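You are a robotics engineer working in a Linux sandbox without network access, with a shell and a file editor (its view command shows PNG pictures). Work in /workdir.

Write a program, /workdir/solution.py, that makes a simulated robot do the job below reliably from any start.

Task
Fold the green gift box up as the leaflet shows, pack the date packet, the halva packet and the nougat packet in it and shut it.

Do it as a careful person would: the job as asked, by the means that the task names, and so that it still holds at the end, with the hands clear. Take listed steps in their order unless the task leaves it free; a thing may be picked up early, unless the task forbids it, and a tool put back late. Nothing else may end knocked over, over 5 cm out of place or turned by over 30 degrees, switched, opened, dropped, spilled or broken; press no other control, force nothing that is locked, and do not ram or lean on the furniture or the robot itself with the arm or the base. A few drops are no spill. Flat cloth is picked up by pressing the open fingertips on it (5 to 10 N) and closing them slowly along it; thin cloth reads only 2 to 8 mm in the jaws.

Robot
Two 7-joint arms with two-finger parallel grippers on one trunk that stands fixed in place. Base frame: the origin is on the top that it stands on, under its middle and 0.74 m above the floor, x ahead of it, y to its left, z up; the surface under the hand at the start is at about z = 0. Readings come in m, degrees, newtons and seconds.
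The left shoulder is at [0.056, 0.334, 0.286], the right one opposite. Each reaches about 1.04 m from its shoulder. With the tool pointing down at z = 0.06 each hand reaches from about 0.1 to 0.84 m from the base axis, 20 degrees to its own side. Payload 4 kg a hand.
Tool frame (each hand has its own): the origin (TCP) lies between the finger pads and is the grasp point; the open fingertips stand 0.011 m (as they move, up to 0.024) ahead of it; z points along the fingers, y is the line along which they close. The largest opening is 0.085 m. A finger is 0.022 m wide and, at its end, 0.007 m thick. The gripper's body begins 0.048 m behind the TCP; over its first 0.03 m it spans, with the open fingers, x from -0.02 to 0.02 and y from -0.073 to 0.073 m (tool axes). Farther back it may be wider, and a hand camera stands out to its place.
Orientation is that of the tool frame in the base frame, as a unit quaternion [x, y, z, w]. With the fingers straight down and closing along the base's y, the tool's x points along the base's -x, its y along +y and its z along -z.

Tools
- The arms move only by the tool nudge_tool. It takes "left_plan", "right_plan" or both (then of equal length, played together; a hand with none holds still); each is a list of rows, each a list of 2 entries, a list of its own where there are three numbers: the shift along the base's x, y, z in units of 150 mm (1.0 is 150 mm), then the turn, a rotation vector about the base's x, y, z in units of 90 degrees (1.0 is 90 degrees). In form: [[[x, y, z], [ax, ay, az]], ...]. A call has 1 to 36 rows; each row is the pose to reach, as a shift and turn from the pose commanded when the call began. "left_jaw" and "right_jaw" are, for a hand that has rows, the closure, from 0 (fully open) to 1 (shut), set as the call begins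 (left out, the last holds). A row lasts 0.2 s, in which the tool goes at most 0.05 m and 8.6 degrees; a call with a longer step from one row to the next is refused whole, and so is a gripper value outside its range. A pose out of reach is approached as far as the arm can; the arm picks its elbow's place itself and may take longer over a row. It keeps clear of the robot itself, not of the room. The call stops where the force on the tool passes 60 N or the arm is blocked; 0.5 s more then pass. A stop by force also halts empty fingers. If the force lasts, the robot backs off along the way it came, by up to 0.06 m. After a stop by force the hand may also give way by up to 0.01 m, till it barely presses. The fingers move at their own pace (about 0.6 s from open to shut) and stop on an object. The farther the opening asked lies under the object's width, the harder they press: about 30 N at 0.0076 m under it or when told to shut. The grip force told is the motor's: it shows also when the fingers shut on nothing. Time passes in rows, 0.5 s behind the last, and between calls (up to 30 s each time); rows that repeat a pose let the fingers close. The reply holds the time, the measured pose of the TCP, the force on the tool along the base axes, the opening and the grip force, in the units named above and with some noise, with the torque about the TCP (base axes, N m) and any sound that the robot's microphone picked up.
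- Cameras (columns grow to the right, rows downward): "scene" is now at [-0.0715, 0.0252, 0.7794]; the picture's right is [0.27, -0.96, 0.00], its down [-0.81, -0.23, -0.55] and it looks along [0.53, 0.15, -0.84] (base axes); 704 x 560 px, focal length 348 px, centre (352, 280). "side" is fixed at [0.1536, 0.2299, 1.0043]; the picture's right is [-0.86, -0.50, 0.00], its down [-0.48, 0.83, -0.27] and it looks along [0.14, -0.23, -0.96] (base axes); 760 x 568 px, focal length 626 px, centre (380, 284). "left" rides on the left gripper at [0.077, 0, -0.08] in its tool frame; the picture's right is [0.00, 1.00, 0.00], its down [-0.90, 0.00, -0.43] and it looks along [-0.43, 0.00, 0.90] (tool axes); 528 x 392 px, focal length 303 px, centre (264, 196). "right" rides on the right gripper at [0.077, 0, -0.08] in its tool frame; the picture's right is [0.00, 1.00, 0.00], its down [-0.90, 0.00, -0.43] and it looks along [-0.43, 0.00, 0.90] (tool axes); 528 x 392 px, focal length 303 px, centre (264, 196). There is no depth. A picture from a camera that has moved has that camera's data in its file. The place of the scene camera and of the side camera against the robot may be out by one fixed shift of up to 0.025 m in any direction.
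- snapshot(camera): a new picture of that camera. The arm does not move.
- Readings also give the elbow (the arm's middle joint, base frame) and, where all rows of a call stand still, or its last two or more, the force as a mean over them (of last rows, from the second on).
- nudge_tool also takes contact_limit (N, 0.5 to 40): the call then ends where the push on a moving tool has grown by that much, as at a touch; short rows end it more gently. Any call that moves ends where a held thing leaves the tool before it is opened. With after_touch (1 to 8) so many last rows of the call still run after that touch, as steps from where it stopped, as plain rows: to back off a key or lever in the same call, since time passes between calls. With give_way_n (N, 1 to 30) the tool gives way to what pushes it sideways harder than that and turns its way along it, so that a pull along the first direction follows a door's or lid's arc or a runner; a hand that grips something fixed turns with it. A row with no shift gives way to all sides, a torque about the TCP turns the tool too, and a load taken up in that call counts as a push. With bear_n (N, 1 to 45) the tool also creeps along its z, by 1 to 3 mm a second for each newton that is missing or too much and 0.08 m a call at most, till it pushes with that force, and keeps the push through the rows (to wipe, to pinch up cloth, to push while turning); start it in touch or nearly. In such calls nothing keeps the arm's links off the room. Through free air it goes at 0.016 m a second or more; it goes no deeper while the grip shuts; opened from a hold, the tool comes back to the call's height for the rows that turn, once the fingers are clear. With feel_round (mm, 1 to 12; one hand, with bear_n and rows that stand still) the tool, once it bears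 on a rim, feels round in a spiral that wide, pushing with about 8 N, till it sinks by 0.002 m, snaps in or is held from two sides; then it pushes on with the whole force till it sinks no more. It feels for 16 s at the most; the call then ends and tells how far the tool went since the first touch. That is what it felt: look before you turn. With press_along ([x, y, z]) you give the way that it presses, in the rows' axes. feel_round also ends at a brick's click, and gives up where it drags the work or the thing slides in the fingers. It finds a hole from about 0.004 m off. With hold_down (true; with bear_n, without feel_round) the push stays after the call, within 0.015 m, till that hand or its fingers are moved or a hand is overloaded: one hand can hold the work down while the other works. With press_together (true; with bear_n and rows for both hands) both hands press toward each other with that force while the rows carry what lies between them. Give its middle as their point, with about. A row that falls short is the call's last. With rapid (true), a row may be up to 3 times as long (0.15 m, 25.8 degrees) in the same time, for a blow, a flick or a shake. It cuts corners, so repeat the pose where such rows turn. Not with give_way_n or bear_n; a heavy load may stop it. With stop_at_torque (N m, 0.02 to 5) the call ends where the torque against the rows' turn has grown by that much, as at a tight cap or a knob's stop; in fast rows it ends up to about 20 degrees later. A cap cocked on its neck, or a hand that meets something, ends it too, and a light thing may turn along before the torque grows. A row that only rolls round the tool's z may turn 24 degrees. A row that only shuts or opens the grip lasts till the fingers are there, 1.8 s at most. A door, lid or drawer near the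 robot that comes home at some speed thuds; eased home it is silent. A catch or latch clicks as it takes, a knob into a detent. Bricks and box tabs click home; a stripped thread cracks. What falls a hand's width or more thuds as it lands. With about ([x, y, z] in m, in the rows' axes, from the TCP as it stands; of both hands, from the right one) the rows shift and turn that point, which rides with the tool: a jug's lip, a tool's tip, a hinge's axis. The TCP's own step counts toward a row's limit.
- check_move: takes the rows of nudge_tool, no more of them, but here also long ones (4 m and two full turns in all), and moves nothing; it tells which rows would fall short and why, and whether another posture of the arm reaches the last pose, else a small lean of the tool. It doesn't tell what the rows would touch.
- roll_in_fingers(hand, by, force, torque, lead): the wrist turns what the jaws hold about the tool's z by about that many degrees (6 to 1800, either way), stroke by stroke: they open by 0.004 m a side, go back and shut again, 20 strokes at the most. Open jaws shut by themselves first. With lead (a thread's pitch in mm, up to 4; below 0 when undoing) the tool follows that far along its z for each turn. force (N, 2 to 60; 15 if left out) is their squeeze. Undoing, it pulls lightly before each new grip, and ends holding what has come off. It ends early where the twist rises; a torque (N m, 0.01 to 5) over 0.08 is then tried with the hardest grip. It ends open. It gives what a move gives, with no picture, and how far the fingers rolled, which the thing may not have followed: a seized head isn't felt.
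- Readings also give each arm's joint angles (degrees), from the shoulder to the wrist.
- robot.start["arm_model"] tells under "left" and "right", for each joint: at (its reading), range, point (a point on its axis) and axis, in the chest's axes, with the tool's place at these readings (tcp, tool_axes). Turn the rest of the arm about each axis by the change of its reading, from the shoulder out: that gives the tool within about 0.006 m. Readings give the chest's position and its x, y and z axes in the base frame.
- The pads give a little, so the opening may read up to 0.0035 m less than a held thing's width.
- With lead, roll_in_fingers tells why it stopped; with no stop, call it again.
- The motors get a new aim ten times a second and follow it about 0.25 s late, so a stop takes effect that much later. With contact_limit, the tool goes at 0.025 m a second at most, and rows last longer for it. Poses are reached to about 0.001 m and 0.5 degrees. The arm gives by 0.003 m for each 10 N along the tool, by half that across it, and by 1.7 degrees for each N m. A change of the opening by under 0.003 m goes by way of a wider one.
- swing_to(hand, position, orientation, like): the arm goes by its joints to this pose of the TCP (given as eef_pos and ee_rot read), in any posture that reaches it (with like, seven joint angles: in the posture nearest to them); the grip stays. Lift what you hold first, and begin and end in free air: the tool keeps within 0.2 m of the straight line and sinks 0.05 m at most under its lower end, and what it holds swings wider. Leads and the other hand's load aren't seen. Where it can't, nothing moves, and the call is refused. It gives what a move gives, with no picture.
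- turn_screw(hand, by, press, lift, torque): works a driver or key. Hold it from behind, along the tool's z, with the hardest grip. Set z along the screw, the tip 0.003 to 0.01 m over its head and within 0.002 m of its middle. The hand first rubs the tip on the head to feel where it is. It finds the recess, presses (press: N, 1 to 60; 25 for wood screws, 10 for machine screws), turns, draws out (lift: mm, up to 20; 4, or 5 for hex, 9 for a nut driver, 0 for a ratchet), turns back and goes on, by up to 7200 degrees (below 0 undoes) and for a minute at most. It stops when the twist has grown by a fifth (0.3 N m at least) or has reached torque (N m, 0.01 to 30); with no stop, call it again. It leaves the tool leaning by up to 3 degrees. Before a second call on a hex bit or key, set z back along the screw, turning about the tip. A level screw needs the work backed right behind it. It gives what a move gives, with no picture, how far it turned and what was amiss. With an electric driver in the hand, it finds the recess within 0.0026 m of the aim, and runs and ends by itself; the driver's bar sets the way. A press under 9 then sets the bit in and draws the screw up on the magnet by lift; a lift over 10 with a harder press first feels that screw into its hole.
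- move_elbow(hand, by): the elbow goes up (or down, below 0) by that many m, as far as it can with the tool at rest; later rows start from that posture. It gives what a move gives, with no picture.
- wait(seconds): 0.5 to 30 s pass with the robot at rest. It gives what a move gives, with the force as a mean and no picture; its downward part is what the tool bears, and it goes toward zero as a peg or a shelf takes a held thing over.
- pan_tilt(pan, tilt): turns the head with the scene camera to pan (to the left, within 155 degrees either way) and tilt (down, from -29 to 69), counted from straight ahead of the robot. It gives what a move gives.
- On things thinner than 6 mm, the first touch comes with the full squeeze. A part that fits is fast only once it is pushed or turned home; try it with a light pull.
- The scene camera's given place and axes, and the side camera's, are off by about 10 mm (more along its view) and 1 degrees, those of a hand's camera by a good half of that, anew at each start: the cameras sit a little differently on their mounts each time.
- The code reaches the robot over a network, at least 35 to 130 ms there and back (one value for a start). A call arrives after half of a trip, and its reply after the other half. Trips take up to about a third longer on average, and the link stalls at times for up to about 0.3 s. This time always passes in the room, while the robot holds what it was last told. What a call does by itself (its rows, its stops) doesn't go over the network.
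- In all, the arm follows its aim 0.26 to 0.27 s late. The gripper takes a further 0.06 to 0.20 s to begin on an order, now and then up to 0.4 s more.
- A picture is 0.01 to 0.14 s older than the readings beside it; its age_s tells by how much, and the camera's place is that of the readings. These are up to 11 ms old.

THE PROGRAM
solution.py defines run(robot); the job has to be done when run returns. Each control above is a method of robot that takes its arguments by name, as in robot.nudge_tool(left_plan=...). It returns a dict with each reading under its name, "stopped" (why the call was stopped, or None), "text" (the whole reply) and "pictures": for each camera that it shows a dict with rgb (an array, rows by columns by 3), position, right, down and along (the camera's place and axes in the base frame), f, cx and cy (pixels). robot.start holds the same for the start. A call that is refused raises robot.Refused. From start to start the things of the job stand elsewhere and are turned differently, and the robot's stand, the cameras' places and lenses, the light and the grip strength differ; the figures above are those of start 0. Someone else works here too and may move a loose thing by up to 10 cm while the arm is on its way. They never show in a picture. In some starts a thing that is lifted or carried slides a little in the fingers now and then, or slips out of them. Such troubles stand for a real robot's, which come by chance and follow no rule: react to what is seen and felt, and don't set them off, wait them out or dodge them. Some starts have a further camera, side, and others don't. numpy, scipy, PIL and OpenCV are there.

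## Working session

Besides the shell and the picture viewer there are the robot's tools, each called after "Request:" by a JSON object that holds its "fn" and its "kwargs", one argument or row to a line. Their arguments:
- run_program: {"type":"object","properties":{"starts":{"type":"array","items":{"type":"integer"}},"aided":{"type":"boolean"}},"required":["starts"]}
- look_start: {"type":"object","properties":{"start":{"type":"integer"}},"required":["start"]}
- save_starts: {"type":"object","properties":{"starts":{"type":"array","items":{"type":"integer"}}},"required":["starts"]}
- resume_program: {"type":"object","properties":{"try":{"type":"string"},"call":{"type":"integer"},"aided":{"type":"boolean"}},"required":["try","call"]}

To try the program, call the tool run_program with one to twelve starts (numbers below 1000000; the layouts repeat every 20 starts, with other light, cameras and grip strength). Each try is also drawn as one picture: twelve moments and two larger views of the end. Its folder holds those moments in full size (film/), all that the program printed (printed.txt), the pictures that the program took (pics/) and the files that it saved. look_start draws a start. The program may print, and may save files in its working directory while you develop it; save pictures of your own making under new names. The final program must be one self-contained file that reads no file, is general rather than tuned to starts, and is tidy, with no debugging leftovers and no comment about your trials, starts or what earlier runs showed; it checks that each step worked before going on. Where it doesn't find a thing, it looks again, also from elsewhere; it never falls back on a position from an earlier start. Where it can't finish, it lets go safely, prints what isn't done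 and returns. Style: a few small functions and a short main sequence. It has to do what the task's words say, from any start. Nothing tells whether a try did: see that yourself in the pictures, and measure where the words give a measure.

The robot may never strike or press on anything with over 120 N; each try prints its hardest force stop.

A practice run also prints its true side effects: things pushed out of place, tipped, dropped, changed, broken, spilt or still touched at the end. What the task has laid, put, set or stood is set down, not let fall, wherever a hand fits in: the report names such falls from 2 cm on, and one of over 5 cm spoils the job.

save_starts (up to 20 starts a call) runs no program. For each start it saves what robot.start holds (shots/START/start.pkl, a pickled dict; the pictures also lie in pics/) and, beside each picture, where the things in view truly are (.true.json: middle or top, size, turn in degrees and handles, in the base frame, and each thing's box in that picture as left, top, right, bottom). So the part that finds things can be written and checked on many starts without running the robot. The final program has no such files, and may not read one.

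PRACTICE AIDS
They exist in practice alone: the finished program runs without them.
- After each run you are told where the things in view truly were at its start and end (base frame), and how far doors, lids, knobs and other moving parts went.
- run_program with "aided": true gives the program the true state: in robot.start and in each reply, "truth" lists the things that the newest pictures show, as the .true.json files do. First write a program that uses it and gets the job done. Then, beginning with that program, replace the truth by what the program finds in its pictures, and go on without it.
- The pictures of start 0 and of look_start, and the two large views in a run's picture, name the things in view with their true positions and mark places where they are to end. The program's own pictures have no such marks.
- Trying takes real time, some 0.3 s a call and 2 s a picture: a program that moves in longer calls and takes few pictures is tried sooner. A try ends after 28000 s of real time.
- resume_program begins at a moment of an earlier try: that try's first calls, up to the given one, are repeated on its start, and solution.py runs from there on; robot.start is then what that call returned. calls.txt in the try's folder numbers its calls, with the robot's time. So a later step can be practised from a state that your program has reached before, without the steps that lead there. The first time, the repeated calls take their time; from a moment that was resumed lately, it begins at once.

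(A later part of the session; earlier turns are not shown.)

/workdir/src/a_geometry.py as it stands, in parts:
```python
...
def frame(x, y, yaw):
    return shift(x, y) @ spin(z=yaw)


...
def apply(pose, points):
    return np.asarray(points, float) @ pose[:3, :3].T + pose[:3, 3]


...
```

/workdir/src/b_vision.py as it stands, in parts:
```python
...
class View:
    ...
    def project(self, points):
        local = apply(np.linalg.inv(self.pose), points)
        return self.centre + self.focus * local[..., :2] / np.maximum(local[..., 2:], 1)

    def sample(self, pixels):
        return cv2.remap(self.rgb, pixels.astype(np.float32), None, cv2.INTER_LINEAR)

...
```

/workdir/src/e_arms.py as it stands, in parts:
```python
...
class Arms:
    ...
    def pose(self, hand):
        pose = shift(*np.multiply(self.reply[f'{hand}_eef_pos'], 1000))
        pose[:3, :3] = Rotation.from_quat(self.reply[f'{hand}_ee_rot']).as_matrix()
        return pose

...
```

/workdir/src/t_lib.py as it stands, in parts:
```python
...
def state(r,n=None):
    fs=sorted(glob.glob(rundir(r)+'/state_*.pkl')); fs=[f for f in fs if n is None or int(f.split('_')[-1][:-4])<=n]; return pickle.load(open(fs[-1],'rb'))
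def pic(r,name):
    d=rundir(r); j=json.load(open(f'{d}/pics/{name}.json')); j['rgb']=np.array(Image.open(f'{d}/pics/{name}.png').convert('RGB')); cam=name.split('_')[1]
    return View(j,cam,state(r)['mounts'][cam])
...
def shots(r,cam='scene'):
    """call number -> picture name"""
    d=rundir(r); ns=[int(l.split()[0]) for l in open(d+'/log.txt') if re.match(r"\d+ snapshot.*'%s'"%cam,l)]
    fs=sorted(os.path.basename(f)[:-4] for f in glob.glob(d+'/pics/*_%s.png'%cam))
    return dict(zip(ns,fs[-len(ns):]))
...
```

Request:
{"fn": "resume_program", "kwargs": {
  "try": "053_start21",
  "call": 132,
  "aided": true
}}

```text
start 21: the program ran to its end; ended at 449 s after 48 calls; force stops 0; side effects: none; picture: runs/057_start21/film.png
truly, at the start (base frame, m): green gift box middle [0.323, 0.088, 0.002], turned -105.0 degrees; date packet middle [0.493, 0.333, 0.011], turned -161.0 degrees; green gift box inside top [0.327, 0.087, 0.003], turned -105.0 degrees; halva packet middle [0.557, -0.116, 0.01], turned 10.0 degrees; nougat packet middle [0.146, -0.096, 0.01], turned 105.0 degrees; green gift box left inner wall middle [0.373, 0.273, 0.002], turned to 0.0 degrees (shut 90.0, open 0.0); green gift box left back ear middle [0.438, 0.183, 0.002], turned to 0.0 degrees (shut 90.0, open 0.0); green gift box left wall top middle [0.365, 0.243, 0.002], turned to 0.0 degrees (shut 90.0, open 0.0); green gift box left outer wall middle [0.356, 0.211, 0.002], turned to -0.0 degrees (shut 90.0, open 0.0); green gift box left lid wing middle [0.521, 0.147, 0.002], turned to 0.0 degrees (shut 90.0, open 0.0); green gift box right back ear middle [0.376, -0.051, 0.002], turned to 0.0 degrees (shut 90.0, open 0.0); green gift box right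 outer wall middle [0.29, -0.035, 0.002], turned to -0.0 degrees (shut 90.0, open 0.0); green gift box right wall top middle [0.282, -0.066, 0.002], turned to 0.0 degrees (shut 90.0, open 0.0); green gift box right lid wing middle [0.465, -0.062, 0.002], turned to 0.0 degrees (shut 90.0, open 0.0); green gift box left front ear middle [0.271, 0.227, 0.002], turned to -0.0 degrees (shut 90.0, open 0.0); green gift box right inner wall middle [0.274, -0.097, 0.002], turned to 0.0 degrees (shut 90.0, open 0.0)
truly, at the end (base frame, m): green gift box middle [0.346, 0.096, 0.002], turned -100.0 degrees; date packet middle [0.493, 0.333, 0.011], turned -161.0 degrees; green gift box inside top [0.35, 0.095, 0.003], turned -100.0 degrees; halva packet middle [0.557, -0.116, 0.01], turned 10.0 degrees; nougat packet middle [0.146, -0.096, 0.01], turned 105.0 degrees; tea glass middle [0.42, -0.28, 0.038], turned 0.0 degrees; wooden handle bar middle [0.335, -0.2, 0.007], turned 0.0 degrees; tea glass middle [0.422, -0.36, 0.038], turned 0.0 degrees; tea glass middle [0.5, -0.285, 0.038], turned 0.0 degrees; green gift box right lid wing middle [0.431, -0.029, 0.102], turned to 0.0 degrees (shut 90.0, open 0.0); wooden tea carrier middle [0.29, -0.405, 0.065], turned -90.0 degrees; green gift box right wall top middle [0.323, -0.036, 0.05], turned to 55.1 degrees (shut 90.0, open 0.0); brass thumb nut middle [0.495, -0.205, 0.007], turned 0.0 degrees; tea glass middle [0.502, -0.365, 0.038], turned 0.0 degrees; tea glass middle [0.42, -0.44, 0.038], turned 0.0 degrees; green gift box right inner wall middle [0.327, -0.009, 0.063], turned to 54.6 degrees (shut 90.0, open 0.0)
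truly, parts that move: green gift box left inner wall turns from 90 (shut) to 0 (open) degrees: 0 at the start, 0 to 0 on the way, -0 at the end; green gift box left back ear turns from 90 (shut) to 0 (open) degrees: 0 at the start, 0 to 90.3 on the way, 83.2 at the end; green gift box left wall top turns from 90 (shut) to 0 (open) degrees: 0 at the start, 0 to 0 on the way, -0 at the end; green gift box left outer wall turns from 90 (shut) to 0 (open) degrees: -0 at the start, -0 to 4.9 on the way, 0.9 at the end; green gift box left lid wing turns from 90 (shut) to 0 (open) degrees: 0 at the start, 0 to 0 on the way, 0 at the end; green gift box right back ear turns from 90 (shut) to 0 (open) degrees: 0 at the start, 0 to 95.4 on the way, 88.7 at the end; green gift box right outer wall turns from 90 (shut) to 0 (open) degrees: -0 at the start, -0 to 89.5 on the way, 50.8 at the end; green gift box right wall top turns from 90 (shut) to 0 (open) degrees: 0 at the start, 0 to 98.3 on the way, 55.1 at the end
0 tip (1.4 -83.6 48.6) o57 g2 F (1 1 3) row=89.4 rwt=75.4 riw=23.8 bw=80.7 fw=85.5 lbe=90.3 lfe=87.6 (-0.6 0.5 0.1) c0
3 tip (0.1 94.0 54.6) o70 g1 F (0 -0 6) row=88.6 rwt=79.8 riw=21.2 bw=80.9 fw=85.5 lbe=88.7 lfe=86.6 (-1.5 0.3 0.1) c0
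4 tip (-1.3 93.7 53.8) o59 g3 F (-2 1 13) row=88.7 rwt=79.8 riw=20.9 bw=80.9 fw=85.5 lbe=89.4 lfe=87.7 (-1.5 0.3 0.1) c0
5 tip (-2.5 93.4 53.9) o49 g4 F (-5 2 16) row=88.7 rwt=79.9 riw=20.8 bw=80.9 fw=85.5 lbe=90.0 lfe=88.6 (-1.5 0.3 0.1) c0
6 tip (-1.5 -76.3 35.9) o47 g0 F (-0 -0 2) row=89.0 rwt=93.4 riw=24.5 bw=91.3 fw=85.5 lbe=90.0 lfe=88.6 (-1.5 0.3 0.1) c0
7 tip (-0.1 -81.1 23.8) o37 g1 F (-0 1 1) row=89.2 rwt=98.3 riw=41.3 bw=91.3 fw=85.5 lbe=90.0 lfe=88.6 (-1.5 0.3 0.1) c0
8 tip (0.3 -85.6 16.0) o28 g0 F (1 2 2) row=89.2 rwt=98.1 riw=58.2 bw=91.3 fw=85.5 lbe=90.0 lfe=88.6 (-1.5 0.3 0.1) c0
9 tip (0.2 -87.7 19.2) o24 g8 F (1 4 -2) row=89.0 rwt=97.4 riw=63.1 bw=91.3 fw=85.5 lbe=89.7 lfe=88.7 (-1.4 -0.6 -0.9) c0
10 tip (0.0 -90.1 23.1) o22 g20 F (1 3 -0) row=88.9 rwt=89.5 riw=74.1 bw=91.3 fw=85.5 lbe=88.3 lfe=87.7 (-1.2 -1.6 -0.9) c0
11 tip (0.3 -92.7 15.3) o20 g21 F (-4 -4 31) row=88.9 rwt=82.6 riw=84.2 bw=91.2 fw=85.5 lbe=85.7 lfe=84.9 (-1.1 -2.6 -0.9) c0
12 tip (0.7 -94.1 29.3) o19 g8 F (1 1 -3) row=89.0 rwt=78.5 riw=90.3 bw=91.3 fw=85.5 lbe=85.0 lfe=84.6 (-0.8 -4.6 -0.9) c0
13 tip (1.1 -95.7 13.4) o16 g23 F (-5 -11 29) row=89.5 rwt=73.0 riw=99.3 bw=91.3 fw=85.5 lbe=83.5 lfe=82.7 (0.1 -3.5 -0.9) c0
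14 tip (-0.5 -94.2 88.4) o45 g0 F (-1 -0 0) row=88.8 rwt=69.2 riw=61.6 bw=91.3 fw=85.5 lbe=83.6 lfe=82.7 (0.1 -3.5 -0.9) c0
15 tip (0.1 -88.1 66.6) o4 g0 F (-1 0 0) row=88.6 rwt=67.6 riw=61.5 bw=91.3 fw=85.5 lbe=83.5 lfe=82.6 (0.1 -3.5 -0.9) c0
16 tip (1.4 -84.9 55.6) o4 g0 F (1 3 5) row=87.8 rwt=77.8 riw=63.8 bw=91.3 fw=85.5 lbe=83.2 lfe=82.2 (0.1 -3.5 -0.9) c0
17 tip (-0.0 -86.0 221.0) o4 g0 F (-0 -0 -1) row=87.8 rwt=77.8 riw=63.8 bw=91.4 fw=91.5 lbe=82.9 lfe=82.1 (0.1 -3.5 -0.9) c0
18 tip (-1.5 56.7 222.9) o48 g0 F (0 1 -2) row=50.8 rwt=55.1 riw=54.6 bw=83.6 fw=89.6 lbe=83.2 lfe=81.9 (0.1 -3.5 -0.9) c0
180 t449 right side: (346 99 -9) e(0.1 -3.5 -0.9) bw=84 fw=90 l=-36 lbe=83 lfe=82 rbe=89 rfe=88 riw=55 row=51 rwt=55 () c0 
The box is folded, packed and shut.
```

```bash
cd /workdir/src; cat > t_7.py <<'E'
exec(open('/workdir/src/t_lib.py').read())
r='053_start21'; S=state(r,24); box=S['box']@frame(-0.7,-0.7,0.1); ims=[]
for cam,sg in (('left',1),('right',-1)):
  sh=shots(r,cam)
  for n in list(sh)[:3]:
    v=pic(r,sh[n]); X,Y=np.meshgrid(np.arange(-65,65,0.33),np.arange(80,230,0.33),indexing='ij')
    P=apply(box,np.dstack([X,sg*Y,np.full(X.shape,3.)])); im=np.clip(v.sample(v.project(P))*1.5,0,255).astype(np.uint8)
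    for y in (90,95,98,156,163,218.5,222): im[:12,int((y-80)/.33)]=(255,0,0); im[190:202,int((y-80)/.33)]=(255,0,0)
    ims.append(im); print(cam,n,apply(np.linalg.inv(box),v.pose[:3,3]))
cv2.imwrite('/tmp/a.png',np.vstack([np.hstack(ims[:3]),np.hstack(ims[3:])])[...,::-1])
E
python3 t_7.py
```

```text
left 6 [153.8 143.5 353.1]
left 8 [177.   33.4 349.4]
left 10 [ 66.7   8.6 349.2]
right 15 [171.3 -98.7 344.6]
right 17 [147.4  -2.1 343.8]
right 19 [ 48.5 -27.4 343.4]
```

View /tmp/a.png

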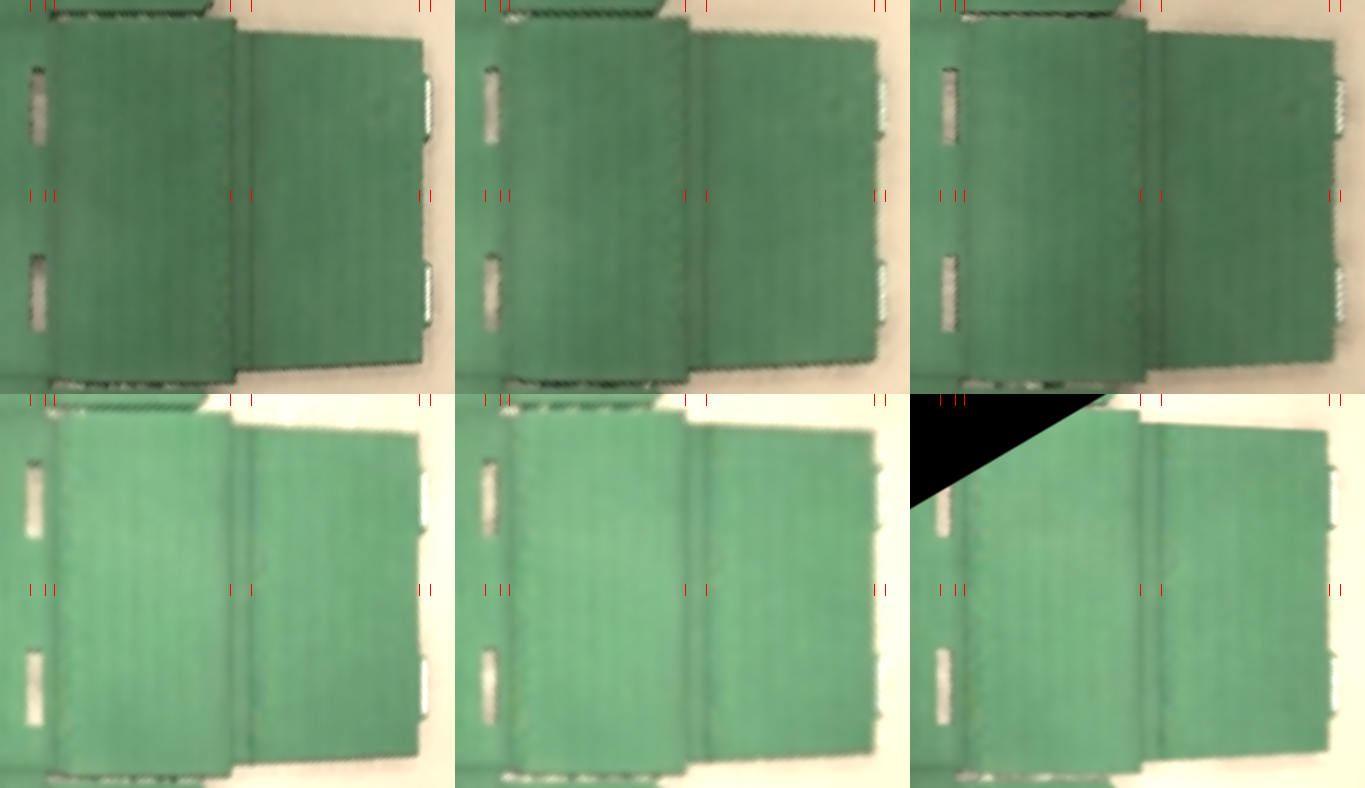

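```bash
cd /workdir/src; wc -l *.py; cat d_steps.py
```

```text
   119 a_geometry.py
   123 b_vision.py
    68 c_packets.py
   366 d_steps.py
   145 e_arms.py
   237 f_plan.py
   247 g_job.py
    17 h_main.py
    21 lv.py
     9 res.py
    10 t_7.py
    16 t_dbg.py
    21 t_fit.py
    32 t_lib.py
    11 t_ov.py
    10 t_ov2.py
    16 t_pk.py
    22 t_plan.py
    19 t_prep.py
    40 t_reach.py
    19 t_side.py
    18 x1.py
     2 x2.py
    14 x3.py
     1 x_res.py
    91 z_dev.py
  1694 total


# ---------------------------------------------------------------- the hand's ways, in the box frame

SHUT = 4
HIGH = 245


class Move(NamedTuple):
    """One hand's way: its poses, its opening, the longest step of a row, and a wait or a lasting push at the end."""
    hand: str
    path: list
    opening: float = None
    step: float = 45
    wait: float = 0
    push: float = 0


def mirrored(moves):
    return [move._replace(hand=OTHER[move.hand], path=[MIRROR @ pose @ MIRROR for pose in move.path]) for move in moves]


def tool(yaw=0, lean_x=0, lean_y=0):
    """The hand pointing down, turned by yaw, with its body leaning toward x and y."""
    return spin(-lean_y, lean_x) @ spin(z=yaw) @ spin(y=180)


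def finger_length(opening):
    """How far the fingertips stand ahead of the TCP."""
    return np.sqrt(57.5 ** 2 - (opening / 2 - 5.5) ** 2) - 33.1


def at(point, attitude, opening=0, x=0, y=0):
    """The pose that has the spot (x, y) at the level of the fingertips on the point."""
    return shift(*point) @ attitude @ shift(-x, -y, -finger_length(opening))


def over(pose):
    return shift(z=max(0, HIGH - pose[2, 3])) @ pose


def press_floor(point, attitude):
    pose = at((*point, 5), attitude)
    return [Move('left', [over(pose), shift(z=25) @ pose], SHUT), Move('left', [pose], push=20)], [Move('left', [over(pose)])]


def pinch_wall(x, away=0):
    pose = at((x, 94.5, 32), tool())
    grip = [Move('left', [over(pose), pose], 30), Move('left', [pose] * 4, 2), Move('left', [shift(z=-1) @ pose])]
    return grip, [Move('left', [pose] * 2, 26), Move('left', [over(pose), shift(y=away) @ over(pose)])]


class Crease:
    """Poses for two fingertips side by side at a flat panel's crease. Here x points from the panel across the crease."""

    def __init__(self, origin, length, opening, yaw):
        self.origin, self.length, self.opening, self.yaw = origin, length, opening, yaw

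    def tips(self, first, second=None, lean=0):
        """The fingertips' leading edges at these (x, z)."""
        first, second = np.array(first), np.array(first if second is None else second)
        twist, tilt = np.degrees(np.arcsin((first - second) / (self.opening + 7)))
        x, z = (first + second) / 2
        attitude = spin(z=-twist) @ spin(x=tilt) @ tool(self.yaw, -lean)
        return self.origin @ at((x, 0, z), attitude, self.opening, x=-11 * cos(self.yaw))

    @staticmethod
    def face(angle, radius, gap=1.5):
        """A point on the underside of the panel when it is raised by that angle."""
        return -radius * cos(angle) - gap * sin(angle), 1.5 + radius * sin(angle) - gap * cos(angle)

    def get_under(self, hand, press, rise, aside=0):
        """One fingertip rubs the edge upward, the other slips under it, then the first follows."""
        near, far, inside = -self.length - 5, -self.length - 14, press - self.length
        start = self.tips((near, 8), (far, 8))
        yield Move(hand, [shift(y=aside) @ over(start), shift(z=70) @ start, start], self.opening)
        low = -0.5
        yield Move(hand, [self.tips(*pair) for pair in (
            ((near, low), (far, low)), ((inside, low), (near, low)), ((inside, rise), (near, low)),
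            ((inside, rise), (inside, low)), ((near + 2, rise), (inside + 1, low)),
            ((near + 2, low), (inside + 1, low)), ((inside, low), (inside, low)))], step=8)

    def carry(self, angle, up, press, lean):
        """The panel's edge rests on the fingers' flanks, that far up from their tips."""
        x = -self.length * cos(angle) + up * sin(lean) + press * cos(lean)
        return self.tips((x, self.length * sin(angle) - up * cos(lean) + press * sin(lean) / 2), lean=lean)

    def overfold(self, hand, angle, lean, last_lean):
        """Holds the wall far over, so that it springs back to upright."""
        yield Move(hand, [self.tips(self.face(a, 45), lean=lean) for a in (110, 130, 150, angle)], step=15, wait=10)
        back = zip((150, 130, 110, 90, 70), np.interp((0, 0, 1, 2, 4), (0, 4), (lean, last_lean)))
        yield Move(hand, [self.tips(self.face(a, 45), lean=b) for a, b in back], step=30)

    def stride(self, angle, start, end, lean):
        """The fingertips step down the panel one after the other."""
        old, new = ([self.face(angle, radius, gap) for gap in (1.5, 11.5)] for radius in (start, end))
        pairs = (old[0], old[1]), (old[0], new[1]), (old[0], new[0]), (old[1], new[0]), (new[1], new[0]), (new[0], new[0])
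        return [self.tips(*pair, lean) for pair in pairs]


def raise_front():
    crease = Crease(frame(-59, 0, 0), 57.5, 85, 0)
    yield from crease.get_under('right', 6, 7, -130)
    rising = ((12, 6, 7, 4), (18, 6, 7, 8), (25, 6, 6, 12), (35, 6, 5, 15), (45, 10, 4, 15), (55, 14, 3, 15))
    upright = [crease.tips(crease.face(angle, 45), lean=20) for angle in (75, 92)]
    yield Move('right', [crease.carry(*stage) for stage in rising] + upright, step=8)
    yield from crease.overfold('right', 161, 20, 22)
    yield Move('right', [crease.tips((-35, 80)), shift(y=-130) @ over(crease.tips((-35, 80)))])


def raise_back():
    """Lifts wall and lid by the far edge. The hand then turns its camera away from the lid and goes down to the wall."""
    origin = frame(59, 0, 180)
    crease = Crease(origin, 223.5, 85, 180)
    yield from crease.get_under('left', 4, 14)
    rising = ((7, 3, 4), (12, 3, 8), (18, 3, 12), (25, 3, 15), (35, 2, 15), (45, 2, 15), (55, 1, 15), (68, 1, 18))
    yield Move('left', [crease.carry(angle, 14, press, lean) for angle, press, lean in rising], step=25)
    x, z = crease.face(75, 198.5)
    yield Move('left', [Crease(origin, 0, 0, 180).tips((x, z), lean=20)], SHUT)
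    turning = [origin @ at((x - 10, 0, z + 3), tool(yaw, -20)) for yaw in (240, 300, 360)]
    crease, upright = Crease(origin, 0, 85, 0), crease.face(88, 187.5)
    yield Move('left', turning + [Crease(origin, 0, 0, 0).tips(upright, lean=25)])
    yield Move('left', [crease.tips(upright, lean=25)] * 3, 85)
    down = crease.stride(88, 187.5, 155, 25) + [crease.tips(crease.face(90, 76), lean=25)] + crease.stride(90, 76, 45, 25)
    yield Move('left', down, step=25)
    yield from crease.overfold('left', 175, 25, 45)
    away = at((240, 0, 130), tool(180, 20))
    yield Move('left', [at((139, 0, 40), tool(180, 45)), away, over(away)])


def fold_ears():
    """The shut fingers sweep each ear far into the box and let it spring back to square."""
    def behind(end, angle, z, lean_x=0, lean_y=0, radius=40):
        yaw = 0.9 * lean_y
        gap = 1.5 + 11 * abs(cos(angle - end * yaw)) + 7 * abs(sin(angle - end * yaw))
        point = end * (59 - radius * sin(angle) + gap * cos(angle)), 95 + radius * cos(angle) + gap * sin(angle), z
        return at(point, tool(yaw, lean_x, lean_y))

    start = at((-108, 122, 14), tool(0, -4))
    yield Move('left', [over(start), start], SHUT)
    sweep = ((0, 14, -4), (25, 18, -5), (50, 24, -5), (75, 31, -3), (95, 35, 0), (115, 30, 4), (135, 24, 8), (156, 18, 8))
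    yield Move('left', [behind(-1, *stage) for stage in sweep], step=20, wait=3)
    back = ((135, 16, 8, 3), (115, 14, 8, 10), (95, 13, 8, 15), (65, 13, 8, 15), (55, 90, 8, 15))
    yield Move('left', [behind(-1, *stage) for stage in back], step=30)
    yield Move('left', [at(point, tool(38, 5, 42)) for point in ((20, 185, 80), (112, 175, 50), (112, 132, 24))])
    sweep = ((-25, 22, 5, 42, 47), (0, 20, 5, 42, 46), (25, 20, 4, 38, 44), (50, 23, 0, 30, 42), (75, 30, -3, 18),
             (95, 35, -5, 8), (115, 30, -8, 3), (135, 24, -8), (160, 18, -8))
    yield Move('left', [behind(1, *stage) for stage in sweep], step=20, wait=3)
    back = ((135, 16, -6), (115, 14, -6, 6), (95, 13, -6, 15), (70, 13, -6, 22))
    away = at((20, 140, 90), tool(20, -10, 20))
    yield Move('left', [behind(1, *stage) for stage in back] + [away, over(at((10, 150, 90), tool(30, 0, 10)))], step=30)


def square_walls():
    """Two fingertips draw the tops of the free ears down and together, which stands the front and back walls upright."""
    attitude = tool(270, 0, 5)
    yield Move('left', [at((0, 58, 72), attitude)])
    for opening, z in ((68, 70), (68, 59), (58, 56.5), (48, 55)):
        yield Move('left', [at((0, 93, z), attitude, opening)] * 2, opening, step=10)


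def fold_side(meanwhile=()):
    """Raises the outer wall, rolls the inner wall over the ears, strokes its tabs into their slots and presses them home."""
    crease = Crease(frame(0, 98, -90), 123, 56, 180)

    def finger(point, lean, opening=56, edge=1, turn=90):
        x = point[0] - edge * (11 * cos(turn) + 3.5 * sin(turn))
        return crease.origin @ at((x, 31.5 * cos(turn), point[1]), tool(180 - turn, -lean), opening, y=-opening / 2 - 3.5)

    def rolled(angle, radius):
        return (1 + 7 * sin(angle / 2) + radius * sin(angle) - 1.5 * cos(angle),
                59.5 + 7 * cos(angle / 2) + radius * cos(angle) + 1.5 * sin(angle))

    yield from crease.get_under('left', 5, 10)
    rising = ((8, 5, 4), (14, 5, 8), (22, 5, 12), (35, 4, 15), (50, 3, 15), (65, 2, 15))
    upright = crease.face(80, 106)
    yield Move('left', [crease.carry(angle, 10, press, lean) for angle, press, lean in rising] + [crease.tips(upright, lean=15)], step=20)
    yield Move('left', [finger(upright, 15, turn=turn) for turn in (30, 60, 90)])
    yield Move('left', [finger(rolled(angle, 42), 15) for angle in (0, 25, 50, 75, 90, 105)], step=15)
    yield from meanwhile
    for angle, radius, lean in ((125, 44, 10), (145, 46, 6), (160, 49, 2)):
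        opening = (rolled(angle, radius)[0] + 1.5) / cos(lean)
        yield Move('left', [finger(rolled(angle, radius), lean, opening, -1)] * 2, opening, step=10)
    strokes = ((21, 88.5, [19] * 2), (15, 91.5, [22] * 3), (8.5, 94.5, [22] * 4 + [1]),
               (16, 94, [8] * 3 + [30]), (6, 94.5, [30] * 4 + [0]), (45, 94, [8] * 3 + [85]))
    for opening, y, heights in strokes:
        yield Move('left', [at((0, y, z), tool()) for z in heights], opening, step=6)
    yield Move('left', [at((0, 87, 85), tool()), at((0, 87, 66), tool())], SHUT)
    yield Move('left', [at((0, 87, 52), tool())] * 3, step=5)
    yield Move('left', [over(at((0, 87, 100), tool()))])


LEFT = np.array([0, 1.0, 0])
HINGE = np.array([64, 0, 59.3])


def lid_axes(elevation):
    """The way from the lid's hinge to its flap, and the way its inner face looks."""
    return np.array([cos(elevation), 0, sin(elevation)]), np.array([-sin(elevation), 0, cos(elevation)])


def jaws(point, body, closing, camera, opening=0, side=0):
    """The hand with its body, its line of closing and its camera in these directions from the point.

    With side 1 or -1, the point is the tip of that finger instead of the middle between the two.
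    """
    x = np.cross(closing, body)
    x *= np.sign(x @ camera) / np.linalg.norm(x)
    attitude = np.eye(4)
    attitude[:3, :3] = np.c_[x, np.cross(x, body), -body]
    return at(point, attitude, opening, y=side * np.sign(attitude[:3, 1] @ closing) * opening / 2)


def fold_wing():
    """Rolls the wing over in the jaws, then squeezes it against the lid."""
    def pinched(elevation, angle, opening=0, out=0):
        along, inward = lid_axes(elevation)
        wing = cos(angle) * LEFT + sin(angle) * inward
        body = cos(40) * wing + sin(40) * along
        point = HINGE + 66 * along + 87 * LEFT + 24 * wing + out * body
        return jaws(point, body, cos(angle) * inward - sin(angle) * LEFT, along, opening)

    def astride(elevation, angle, radius, opening, out=0, side=1):
        along, inward = lid_axes(elevation)
        body = cos(40) * LEFT + sin(40) * along
        point = HINGE + 68 * along + (87 + radius * cos(angle) + 1.5 * sin(angle)) * LEFT + out * body
        point += (radius * sin(angle) - 1.5 * cos(angle) - 7 * (angle < 85)) * inward
        return jaws(point, body, inward, along, opening, side)

    yield Move('left', [at((80, 180, 230), tool(90)), pinched(48, 0, 60, 70), pinched(48, 0, 60)], 60)
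    yield Move('left', [pinched(48, 0)] * 4, 0)
    yield Move('left', [pinched(48 - 10 * k, 128 * k) for k in np.linspace(0, 1, 10)] +
               [pinched(38 + 8 * k, 128 - 62 * k) for k in np.linspace(0, 1, 5)])
    yield Move('left', [pinched(46, 66)] * 3 + [pinched(46, 66, 0, 55), pinched(42, 30, 0, 80)], 30)
    yield Move('left', [astride(34, 66, 34, 42, 50), astride(34, 66, 34, 42)], 42)
    sweep = ((46, 66, 34), (54, 70, 35), (60, 78, 38), (60, 90, 38), (60, 105, 38))
    yield Move('left', [astride(*stage, 42) for stage in sweep], step=20)
    for angle in (120, 135, 152):
        opening = 38 * sin(angle) - 1.5 * cos(angle) - 0.5
        yield Move('left', [astride(60, angle, 38, opening)] * 2, opening, step=10, wait=8 * (angle == 152))
    for opening in (30, 62):
        yield Move('left', [astride(60, 180, 38, opening, 0, -1)] * 2, opening, step=8)
    away = [astride(elevation, 180, 20, 62, out, -1) for elevation, out in ((60, 0), (48, 0), (48, 90))]
    yield Move('left', away + [at((80, 200, 230), tool(90))], step=20)


def fold_flap():
    """Rolls the flap over in the jaws."""
    body, closing = lid_axes(78)

    def pinched(elevation, angle, radius=26):
        flap, inward = lid_axes(elevation + angle)
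        return jaws(HINGE + 114.5 * lid_axes(elevation)[0] + radius * flap - 35 * LEFT, flap, inward, LEFT)

    def astride(elevation, gap=0, out=0):
        return jaws(HINGE + 165 * lid_axes(elevation)[0] + (out - 24) * body - gap * closing - 35 * LEFT, body, closing, LEFT, 60, -1)

    yield Move('right', [astride(48, 12, 70), astride(48, 12), astride(55), astride(65), astride(74)], 60)
    for opening, gap in ((40, 1.5), (20, 1.5), (0, 0)):
        point = HINGE + 114.5 * lid_axes(74)[0] + 26 * body - gap * closing - 35 * LEFT
        yield Move('right', [jaws(point, body, closing, LEFT, opening, -1)] * 2, opening, step=5)
    yield Move('right', [pinched(74, 4)] + [pinched(74 - 52 * k, 4 + 111 * k) for k in np.linspace(0, 1, 9)] +
               [pinched(22 + 26 * k, 115 - 63 * k) for k in np.linspace(0, 1, 5)])
    yield Move('right', [pinched(48, 52)] * 3 + [pinched(48, 52, 80)], 40)


def astride_flap(elevation, tilt, opening=37, inset=None):
    """One finger on the lid and one on the flap, which it keeps bent inward."""
    along, inward = lid_axes(elevation)
    inset = inset or opening * sin(tilt) - (opening * cos(tilt) - 2) * cos(117) / sin(117) - 1.5
    return jaws(HINGE + (114.5 - inset) * along - 1.5 * inward - 35 * LEFT, *lid_axes(elevation - tilt), LEFT, opening, -1)


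def swing_lid():
    """Catches the flap from above and brings the lid over the box."""
    body, closing = lid_axes(78)

    def on_flap(elevation, angle, radius, out=0):
        flap, inward = lid_axes(elevation + angle)
        point = HINGE + 114.5 * lid_axes(elevation)[0] + radius * flap - 1.5 * inward - 35 * LEFT
        return jaws(point - 7 * (angle < 85) * closing + out * body, body, closing, LEFT, 37, 1)

    yield Move('right', [on_flap(36, 52, 35, 75), on_flap(36, 52, 35)], 37)
    sweep = ((48, 52, 35), (60, 57, 35), (72, 64, 35), (78, 75, 35), (78, 90, 35))
    yield Move('right', [on_flap(*stage) for stage in sweep] + [astride_flap(78 + 2 * tilt, tilt) for tilt in (0, 6, 12)], step=20)


def tuck_lid(start):
    """Steers the flap in behind the front wall, lets go of it and presses the lid down."""
    sweep = ((112, 17), (120, 21), (128, 25), (140, 31), (152, 36), (158, 38), (162, 38))
    yield Move('right', [astride_flap(*stage) for stage in sweep if stage[0] >= start], step=10)
    for opening, tilt in ((50, 52), (64, 60)):
        yield Move('right', [astride_flap(162, tilt, opening, 34)] * 2, opening, step=10)
    yield from press_lid()


def press_lid():
    way = [astride_flap(elevation, elevation - 102, 64, 34) for elevation in (160, 170, 176, 182)]
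    yield Move('right', way, 64, step=10, wait=3)
    yield Move('right', [way[0], over(way[0])], step=20)


def catch_lid(elevation):
    """Takes lid and flap between the fingers where they have sprung back to."""
    tilt = np.interp(elevation, (112, 162), (17, 38))
    yield Move('right', [over(astride_flap(elevation, tilt, 85, 34))], 85)
    for opening in (85, 70, 55):
        yield Move('right', [astride_flap(elevation, tilt, opening, 34)] * 2, opening, step=10)
    yield Move('right', [astride_flap(elevation, tilt)] * 2, 37, step=10)


def towing(folds):
    """How the box is held to move it: by its front wall or, while flat, in the notches between ears and wings."""
    if folds:
        pose = at((-59, -30, 32), tool(-90))
        return [Move('right', [over(pose), pose], 26), Move('right', [pose] * 4, 0)], [Move('right', [pose] * 3 + [over(pose)], 26)]
    pose = at((123.5, 124.5, -2), tool(90))
    way = [shift(-40, 80) @ over(pose), shift(z=80) @ pose, shift(z=12) @ pose, pose, shift(-2.2, -6) @ pose]
    return [[move, *mirrored([move])] for move in (Move('left', way, 0), Move('left', way[3::-1]))]


def slide_packet(hand, side):
    """The shut fingers slide the packet that was just set down toward that side."""
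    way = ((-14, 85), (-14, 8), (16.5, 8), (11, 8), (9, 85))
    poses = [at((4, side * y, z), tool()) for y, z in way]
    return [Move(hand, poses[:1] * 4, SHUT), Move(hand, poses[1:2], step=15), Move(hand, poses[2:4], step=4), Move(hand, poses[4:])]


class Step(NamedTuple):
    """A step of the leaflet: how one hand holds the box, what follows, the creases' angles after it and its tabs' clicks."""
    name: str
    hold: list
    work: list
    folds: dict
    clicks: int = 0


def step(name, holding, work, folds, side='left'):
    """Steps are written for the left of the box; those on the right are their mirror images."""
    hold, work = holding[0], [*work, *holding[1]]
    if side == 'right':
        hold, work = mirrored(hold), mirrored(work)
    return Step(name.format(side), hold, work, {crease.format(side): angle for crease, angle in folds.items()}, 2 * (folds is SIDE))


def by_right(holding):
    return [mirrored(moves) for moves in holding]


ON_FLOOR = press_floor((0, 55), tool(265, 5, 12))
EARS = {'{} front ear': 90, '{} back ear': 90}
SIDE = {'{} outer': 90, '{} top': 90, '{} inner': 90}
FOLDING = (
    (step('raise the front wall', press_floor((22, 0), tool(180, 12)), raise_front(),
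          {'front': 90, 'left front ear': -29, 'right front ear': -29}),
     step('raise the back wall', by_right(press_floor((-28, 0), tool())), raise_back(),
          {'back': 85, 'lid': -37, 'left back ear': -28, 'right back ear': -28})),
    (step('fold the {} ears in', by_right(ON_FLOOR), fold_ears(), EARS),),
    (step('fold the {} ears in', by_right(ON_FLOOR), fold_ears(), EARS, 'right'),
     step('fold the {} side', by_right(ON_FLOOR), fold_side(mirrored(square_walls())), SIDE, 'right')),
    (step('fold the {} side', by_right(pinch_wall(0)), fold_side(), SIDE),),
    (step('fold the {} wing', by_right(pinch_wall(0)), fold_wing(), {'{} wing': 92}),),
    (step('fold the {} wing', by_right(pinch_wall(0)), fold_wing(), {'{} wing': 92}, 'right'),
     step('fold the flap', pinch_wall(-35), fold_flap(), {'flap': 53})))
SHUTTING = (Step('shut the lid', pinch_wall(-35)[0], [*swing_lid(), *pinch_wall(-35, 170)[1], *tuck_lid(0)], {}),)
LID_SHAPES = [{'lid': lid, 'flap': flap} for lid, flap in ((91, 90), (78, 90), (62, 70), (48, 70), (30, 70), (5, 70), (-37, 53))]
```

```bash
cd /workdir/src; cat g_job.py h_main.py
```

```text
# ---------------------------------------------------------------- the job

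SLOTS = {'date': 1, 'halva': -1, 'nougat': 0}
LOOKOUTS = ((250, 300), (250, -50), (480, 300), (480, -50))


def folded(stages):
    return {crease: angle for stage in stages for step in stage for crease, angle in step.folds.items()}


class Job:
    """What is known of the box, the loose packets and the table, and the work on them."""

    def __init__(self, robot):
        self.arms, self.eyes = Arms(robot), Eyes(robot)
        self.folds, self.shape, self.packets, self.set_aside = {}, {}, {packet.name: packet for packet in PACKETS}, {}
        self.box = self.centres = self.things = self.table = self.other_green = None

    def survey(self):
        self.arms.go_home(turning=False)
        self.box = calibrate(self.arms, self.eyes)
        view = self.eyes.view()
        self.centres = TABLE[::2, ::2][distance_to(bare_table(view, self.box))[::2, ::2] < 50]
        self.other_green = ndimage.binary_dilation(greenness(view.rgb) > 0, iterations=2)
        self.other_green &= ~ndimage.binary_dilation(silhouette(view, self.box, {}), iterations=5)
        self.find_packets(view)
        self.things = things_on_table(view, self.box, self.packets.values())
        outlines = [apply(packet.pose, rectangle(*packet.size)) for packet in self.packets.values()]
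        self.table = cells_under(np.vstack([*outlines, apply(self.box, box_points({})), *COLUMNS]))

    def look(self):
        """With the hands at home, finds the box and the loose packets anew."""
        view = self.eyes.view()
        self.box = locate(view, self.box, self.shape)
        self.find_packets(view)

    def find_packets(self, view):
        hidden = cv2.dilate(silhouette(view, self.box, self.shape), np.ones((9, 9)))
        for name, packet in self.packets.items():
            near = self.centres if packet.pose is None else around(packet.pose, 112, 8)
            score, seen = search_packet(view, packet, near)
            if score > 0.6:
                self.packets[name] = seen
            elif packet.pose is None:
                self.packets[name] = self.search(seen)
            elif not cv2.remap(hidden, view.project(packet.pose[None, None, :3, 3]).astype(np.float32), None, 0):
                score, seen = search_packet(view, packet, around(packet.pose, 8))
                self.packets[name] = seen if score > 0.3 else self.search(packet)

    def search(self, packet):
        """Looks for a packet with the hands' cameras."""
        finds = []
        for x, y in (np.clip(packet.pose[:2, 3], (250, -150), (480, 400)), *LOOKOUTS):
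            views = look_around(self.arms, self.eyes, 'left' if y > 100 else 'right', (x, y))
            finds += [search_packet(view, packet, self.centres) for view in views]
            score, seen = max(finds, key=lambda find: find[0])
            if score > 0.72:
                break
        if score < 0.55:
            raise Trouble(f'the {packet.name} packet is nowhere to be seen')
        return seen

    def obstacles(self, name, *boxes):
        """The distances from the low and from the tall things that a hand has to mind when it handles that packet."""
        low = [footprint(packet) for packet in self.packets.values() if packet.name != name]
        upright = [points[points[:, 2] > 30] for points in (apply(box, box_points(folds)) for box, folds in boxes)]
        tall = [cells_under(points) for points in upright if len(points)]
        return distance_to(np.any([self.things, *low], axis=0)), distance_to(np.any([MAST, *tall], axis=0))

    def prepare(self, stages):
        """Sets aside the packets that would be in the way or hard to grasp, and moves the box to suit the first stage."""
        tows = 0
        for _ in range(12):
            self.look()
            places, passed, blocking = plan_stages(self.box, self.folds, stages, self.things, list(self.packets.values()))
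            finished = places[-1], folded(FOLDING)
            awkward = [name for name, packet in self.packets.items()
                       if np.linalg.norm(packet.pose[:2, 3] - self.set_aside.get(name, np.inf)) > 15
                       and (name in blocking or grasp_choices(packet, *self.obstacles(name, finished), places[-1])[0][0] > 1)]
            try:
                if awkward:
                    self.move_packet(awkward[0], passed, finished)
                elif apart(places[0], self.box) > 1 and tows < 3:
                    tows += 1
                    self.move_box(places[0])
                else:
                    return
            except Trouble as trouble:
                self.recover(trouble, SIGN)
        raise Trouble('the box cannot be got ready')

    def recover(self, trouble, hands):
        print(f'{trouble}; trying again')
        self.arms.let_go(hands)
        self.arms.go_home()

    def move_box(self, goal):
        grip, release = towing(self.folds)
        self.arms.perform(grip, self.box)
        way = [between(self.box, goal, part) for part in np.linspace(0, 1, 7)]
        self.arms.go({move.hand: [box @ move.path[-1] for box in way] for move in grip}, 10)
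        self.arms.perform(release, goal)
        self.arms.go_home()
        self.box = goal

    def carry(self, choices, goal_for):
        """Carries a packet with the first of the grasps whose whole way is in reach. Returns the hand and the goal."""
        for _, move, packet in choices[:12]:
            hand, down, goal = move.hand, move.path[-1], goal_for(move, packet)
            way = route(hand, packet.pose, goal, self.box, self.folds) @ down
            if self.arms.can_go(hand, [*packet.pose @ move.path, *way, goal @ down]):
                break
        else:
            raise Trouble(f'no hand gets at the {packet.name} packet')
        way[0], reached = shift(z=90) @ self.grip(move, packet), 0
        try:
            for reached, pose in enumerate(way):
                self.arms.go({hand: [pose]}, 25)
                self.check_grip(hand, packet)
            self.set_down(hand, packet, down[2, 3])
        except Trouble:
            if self.holds(hand, packet):
                self.arms.go({hand: way[reached::-1]}, 25)
                self.set_down(hand, packet, down[2, 3])
            else:
                self.packets[packet.name] = packet._replace(pose=frame(*place_of(way[reached])))
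            raise
        return hand, goal

    def grip(self, move, packet):
        """Looks at a packet from close by and grips it. Returns the hand's pose."""
        hand, (_, hover, near, down) = move.hand, move.path
        self.arms.perform([move._replace(path=move.path[:2])], packet.pose)
        score, seen = search_packet(self.eyes.view(hand), packet, around(packet.pose, 24))
        pose = min((seen.pose @ spin(z=end) for end in (0, 180)), key=lambda pose: apart(pose, packet.pose))
        self.seen = score, packet.name, pose
        if score < 0.5 or apart(pose, packet.pose) > 20:
            self.arms.go_home()
            self.packets[packet.name] = self.search(packet)
            raise Trouble(f'the {packet.name} packet is not where it was')
        self.arms.go({hand: [pose @ hover, pose @ near]})
        self.arms.go({hand: [pose @ down]}, 10, contact_limit=6)
        if self.arms.pose(hand)[2, 3] > down[2, 3] + 5:
            raise Trouble(f'the fingers met something above the {packet.name} packet')
        self.arms.go({hand: [self.arms.aims[hand]] * 4}, opening=packet.size[1] - 9)
        self.check_grip(hand, packet)
        return pose @ down

    def holds(self, hand, packet):
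        return abs(self.arms.opening(hand) - packet.size[1]) < 6

    def check_grip(self, hand, packet):
        if not self.holds(hand, packet):
            raise Trouble(f'the {packet.name} packet is not in the fingers')

    def set_down(self, hand, packet, height):
        """Lowers the packet in the fingers until it stands, and only then lets go."""
        above = self.arms.aims[hand]
        self.arms.go({hand: [shift(z=height - 3 - above[2, 3]) @ above]}, 10, contact_limit=3)
        self.check_grip(hand, packet)
        if self.arms.pose(hand)[2, 3] > height + 18:
            raise Trouble(f'something is under the {packet.name} packet')
        self.arms.go({hand: [self.arms.aims[hand]] * 3}, opening=packet.size[1] + 5)
        self.arms.go({hand: [above]}, 15)

    def move_packet(self, name, passed, finished):
        now = self.box, self.folds
        _, spot = self.carry(grasp_choices(self.packets[name], *self.obstacles(name, now)),
                             lambda move, packet: choose_spot(packet, move, self.table, passed, *self.obstacles(name, now, finished)))
        self.packets[name], self.set_aside[name] = self.packets[name]._replace(pose=spot), spot[:2, 3]
        self.arms.go_home()

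    def pack(self, name):
        """Sets a packet on the box's floor and slides it to its side, where the open fingers would not fit."""
        side = SLOTS[name]
        for _ in range(5):
            self.prepare([SHUTTING])
            try:
                goal = self.box @ shift(4, 26 * side)
                choices = grasp_choices(self.packets[name], *self.obstacles(name, (self.box, self.folds)), goal)
                hand, _ = self.carry(choices, lambda *_: goal)
                if side:
                    self.arms.perform(slide_packet(hand, side), self.box)
                self.arms.go_home()
            except Trouble as trouble:
                self.recover(trouble, SIGN)
            if self.in_slot(name):
                del self.packets[name]
                return
        raise Trouble(f'the {name} packet cannot be packed')

    def in_slot(self, name):
        view = self.eyes.view()
        self.box = locate(view, self.box, self.shape)
        top = apply(self.box, [(x, 55 * SLOTS[name] + y, 23) for x in range(-10, 31, 2) for y in range(-10, 11, 2)])
        self.share = [100 * np.mean(greenness(view.sample(view.project(top[None]))) > 0)]
        return np.mean(greenness(view.sample(view.project(top[None]))) > 0) < 0.3

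    def attempt(self, step):
        try:
            self.arms.perform(step.hold, self.box)
            if apart(locate(self.eyes.view(), self.box, self.shape), self.box) > 6:
                raise Trouble('the box has moved')
            self.arms.perform(step.work, self.box)
            self.arms.go_home()
        except Trouble as trouble:
            self.recover(trouble, (step.work[0].hand, OTHER[step.work[0].hand]))

    def shows(self, view, changes, ignored):
        """Whether the picture agrees best with the first of these changes to the folds. Keeps the one that it does."""
        shapes = [{**self.folds, **change} for change in changes]
        fits = [compare(view, self.box, shape, ignored) for shape in shapes]
        best = np.argmin([wrong for wrong, _, _ in fits])
        self.shape, (wrong, area, self.box) = shapes[best], fits[best]
        self.share = [fit[0] for fit in fits] + [area]
        return best == 0 and wrong < 0.17 * area

    def fold(self, step, later):
        """Does a step of the leaflet, and again if the picture or the tabs' silence shows that it did not take."""
        clicks = self.arms.clicks + step.clicks
        changes = [{crease: np.interp(part, (0, 1), (self.folds.get(crease, 0), angle)) for crease, angle in step.folds.items()}
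                   for part in (1, 0.5, 0)]
        for tries_left in (2, 1, 0):
            self.prepare(later)
            self.attempt(step)
            if self.shows(self.eyes.view(), changes, self.other_green) and (self.arms.clicks >= clicks or not tries_left):
                self.folds = self.shape
                return
        raise Trouble('the card does not stay folded')

    def shut(self):
        """Shuts the lid from wherever it stands, until a hand's camera sees from the side that it stays down."""
        step, = SHUTTING
        for _ in range(4):
            elevation = self.shape['lid'] + 87
            if elevation < 100:
                self.prepare([SHUTTING])
                self.attempt(step)
            else:
                work = [*catch_lid(elevation), *tuck_lid(elevation)] if elevation < 160 else list(press_lid())
                self.attempt(step._replace(hold=[], work=work))
            view = look_around(self.arms, self.eyes, 'right', apply(self.box, (70, -130, 0)))[0]
            if self.shows(view, LID_SHAPES, np.False_):
                return
        raise Trouble('the lid does not stay shut')


def run(robot):
    job, stages = Job(robot), FOLDING + (SHUTTING,)
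    work = [('look at the table', job.survey)]
    for number, stage in enumerate(FOLDING):
        work += [(step.name, partial(job.fold, step, (stage[k:], *stages[number + 1:]))) for k, step in enumerate(stage)]
    work += [(f'pack the {name} packet', partial(job.pack, name)) for name in SLOTS] + [('shut the lid', job.shut)]
    work = resume(job, work)
    try:
        while work:
            work[0][1]()
            report(job, work.pop(0)[0])
        print('The box is folded, packed and shut.')
    except (Trouble, robot.Refused) as trouble:
        print(f'Stopped: {trouble}. Not done: {", ".join(name for name, _ in work)}.')
        job.arms.let_go(SIGN)
```

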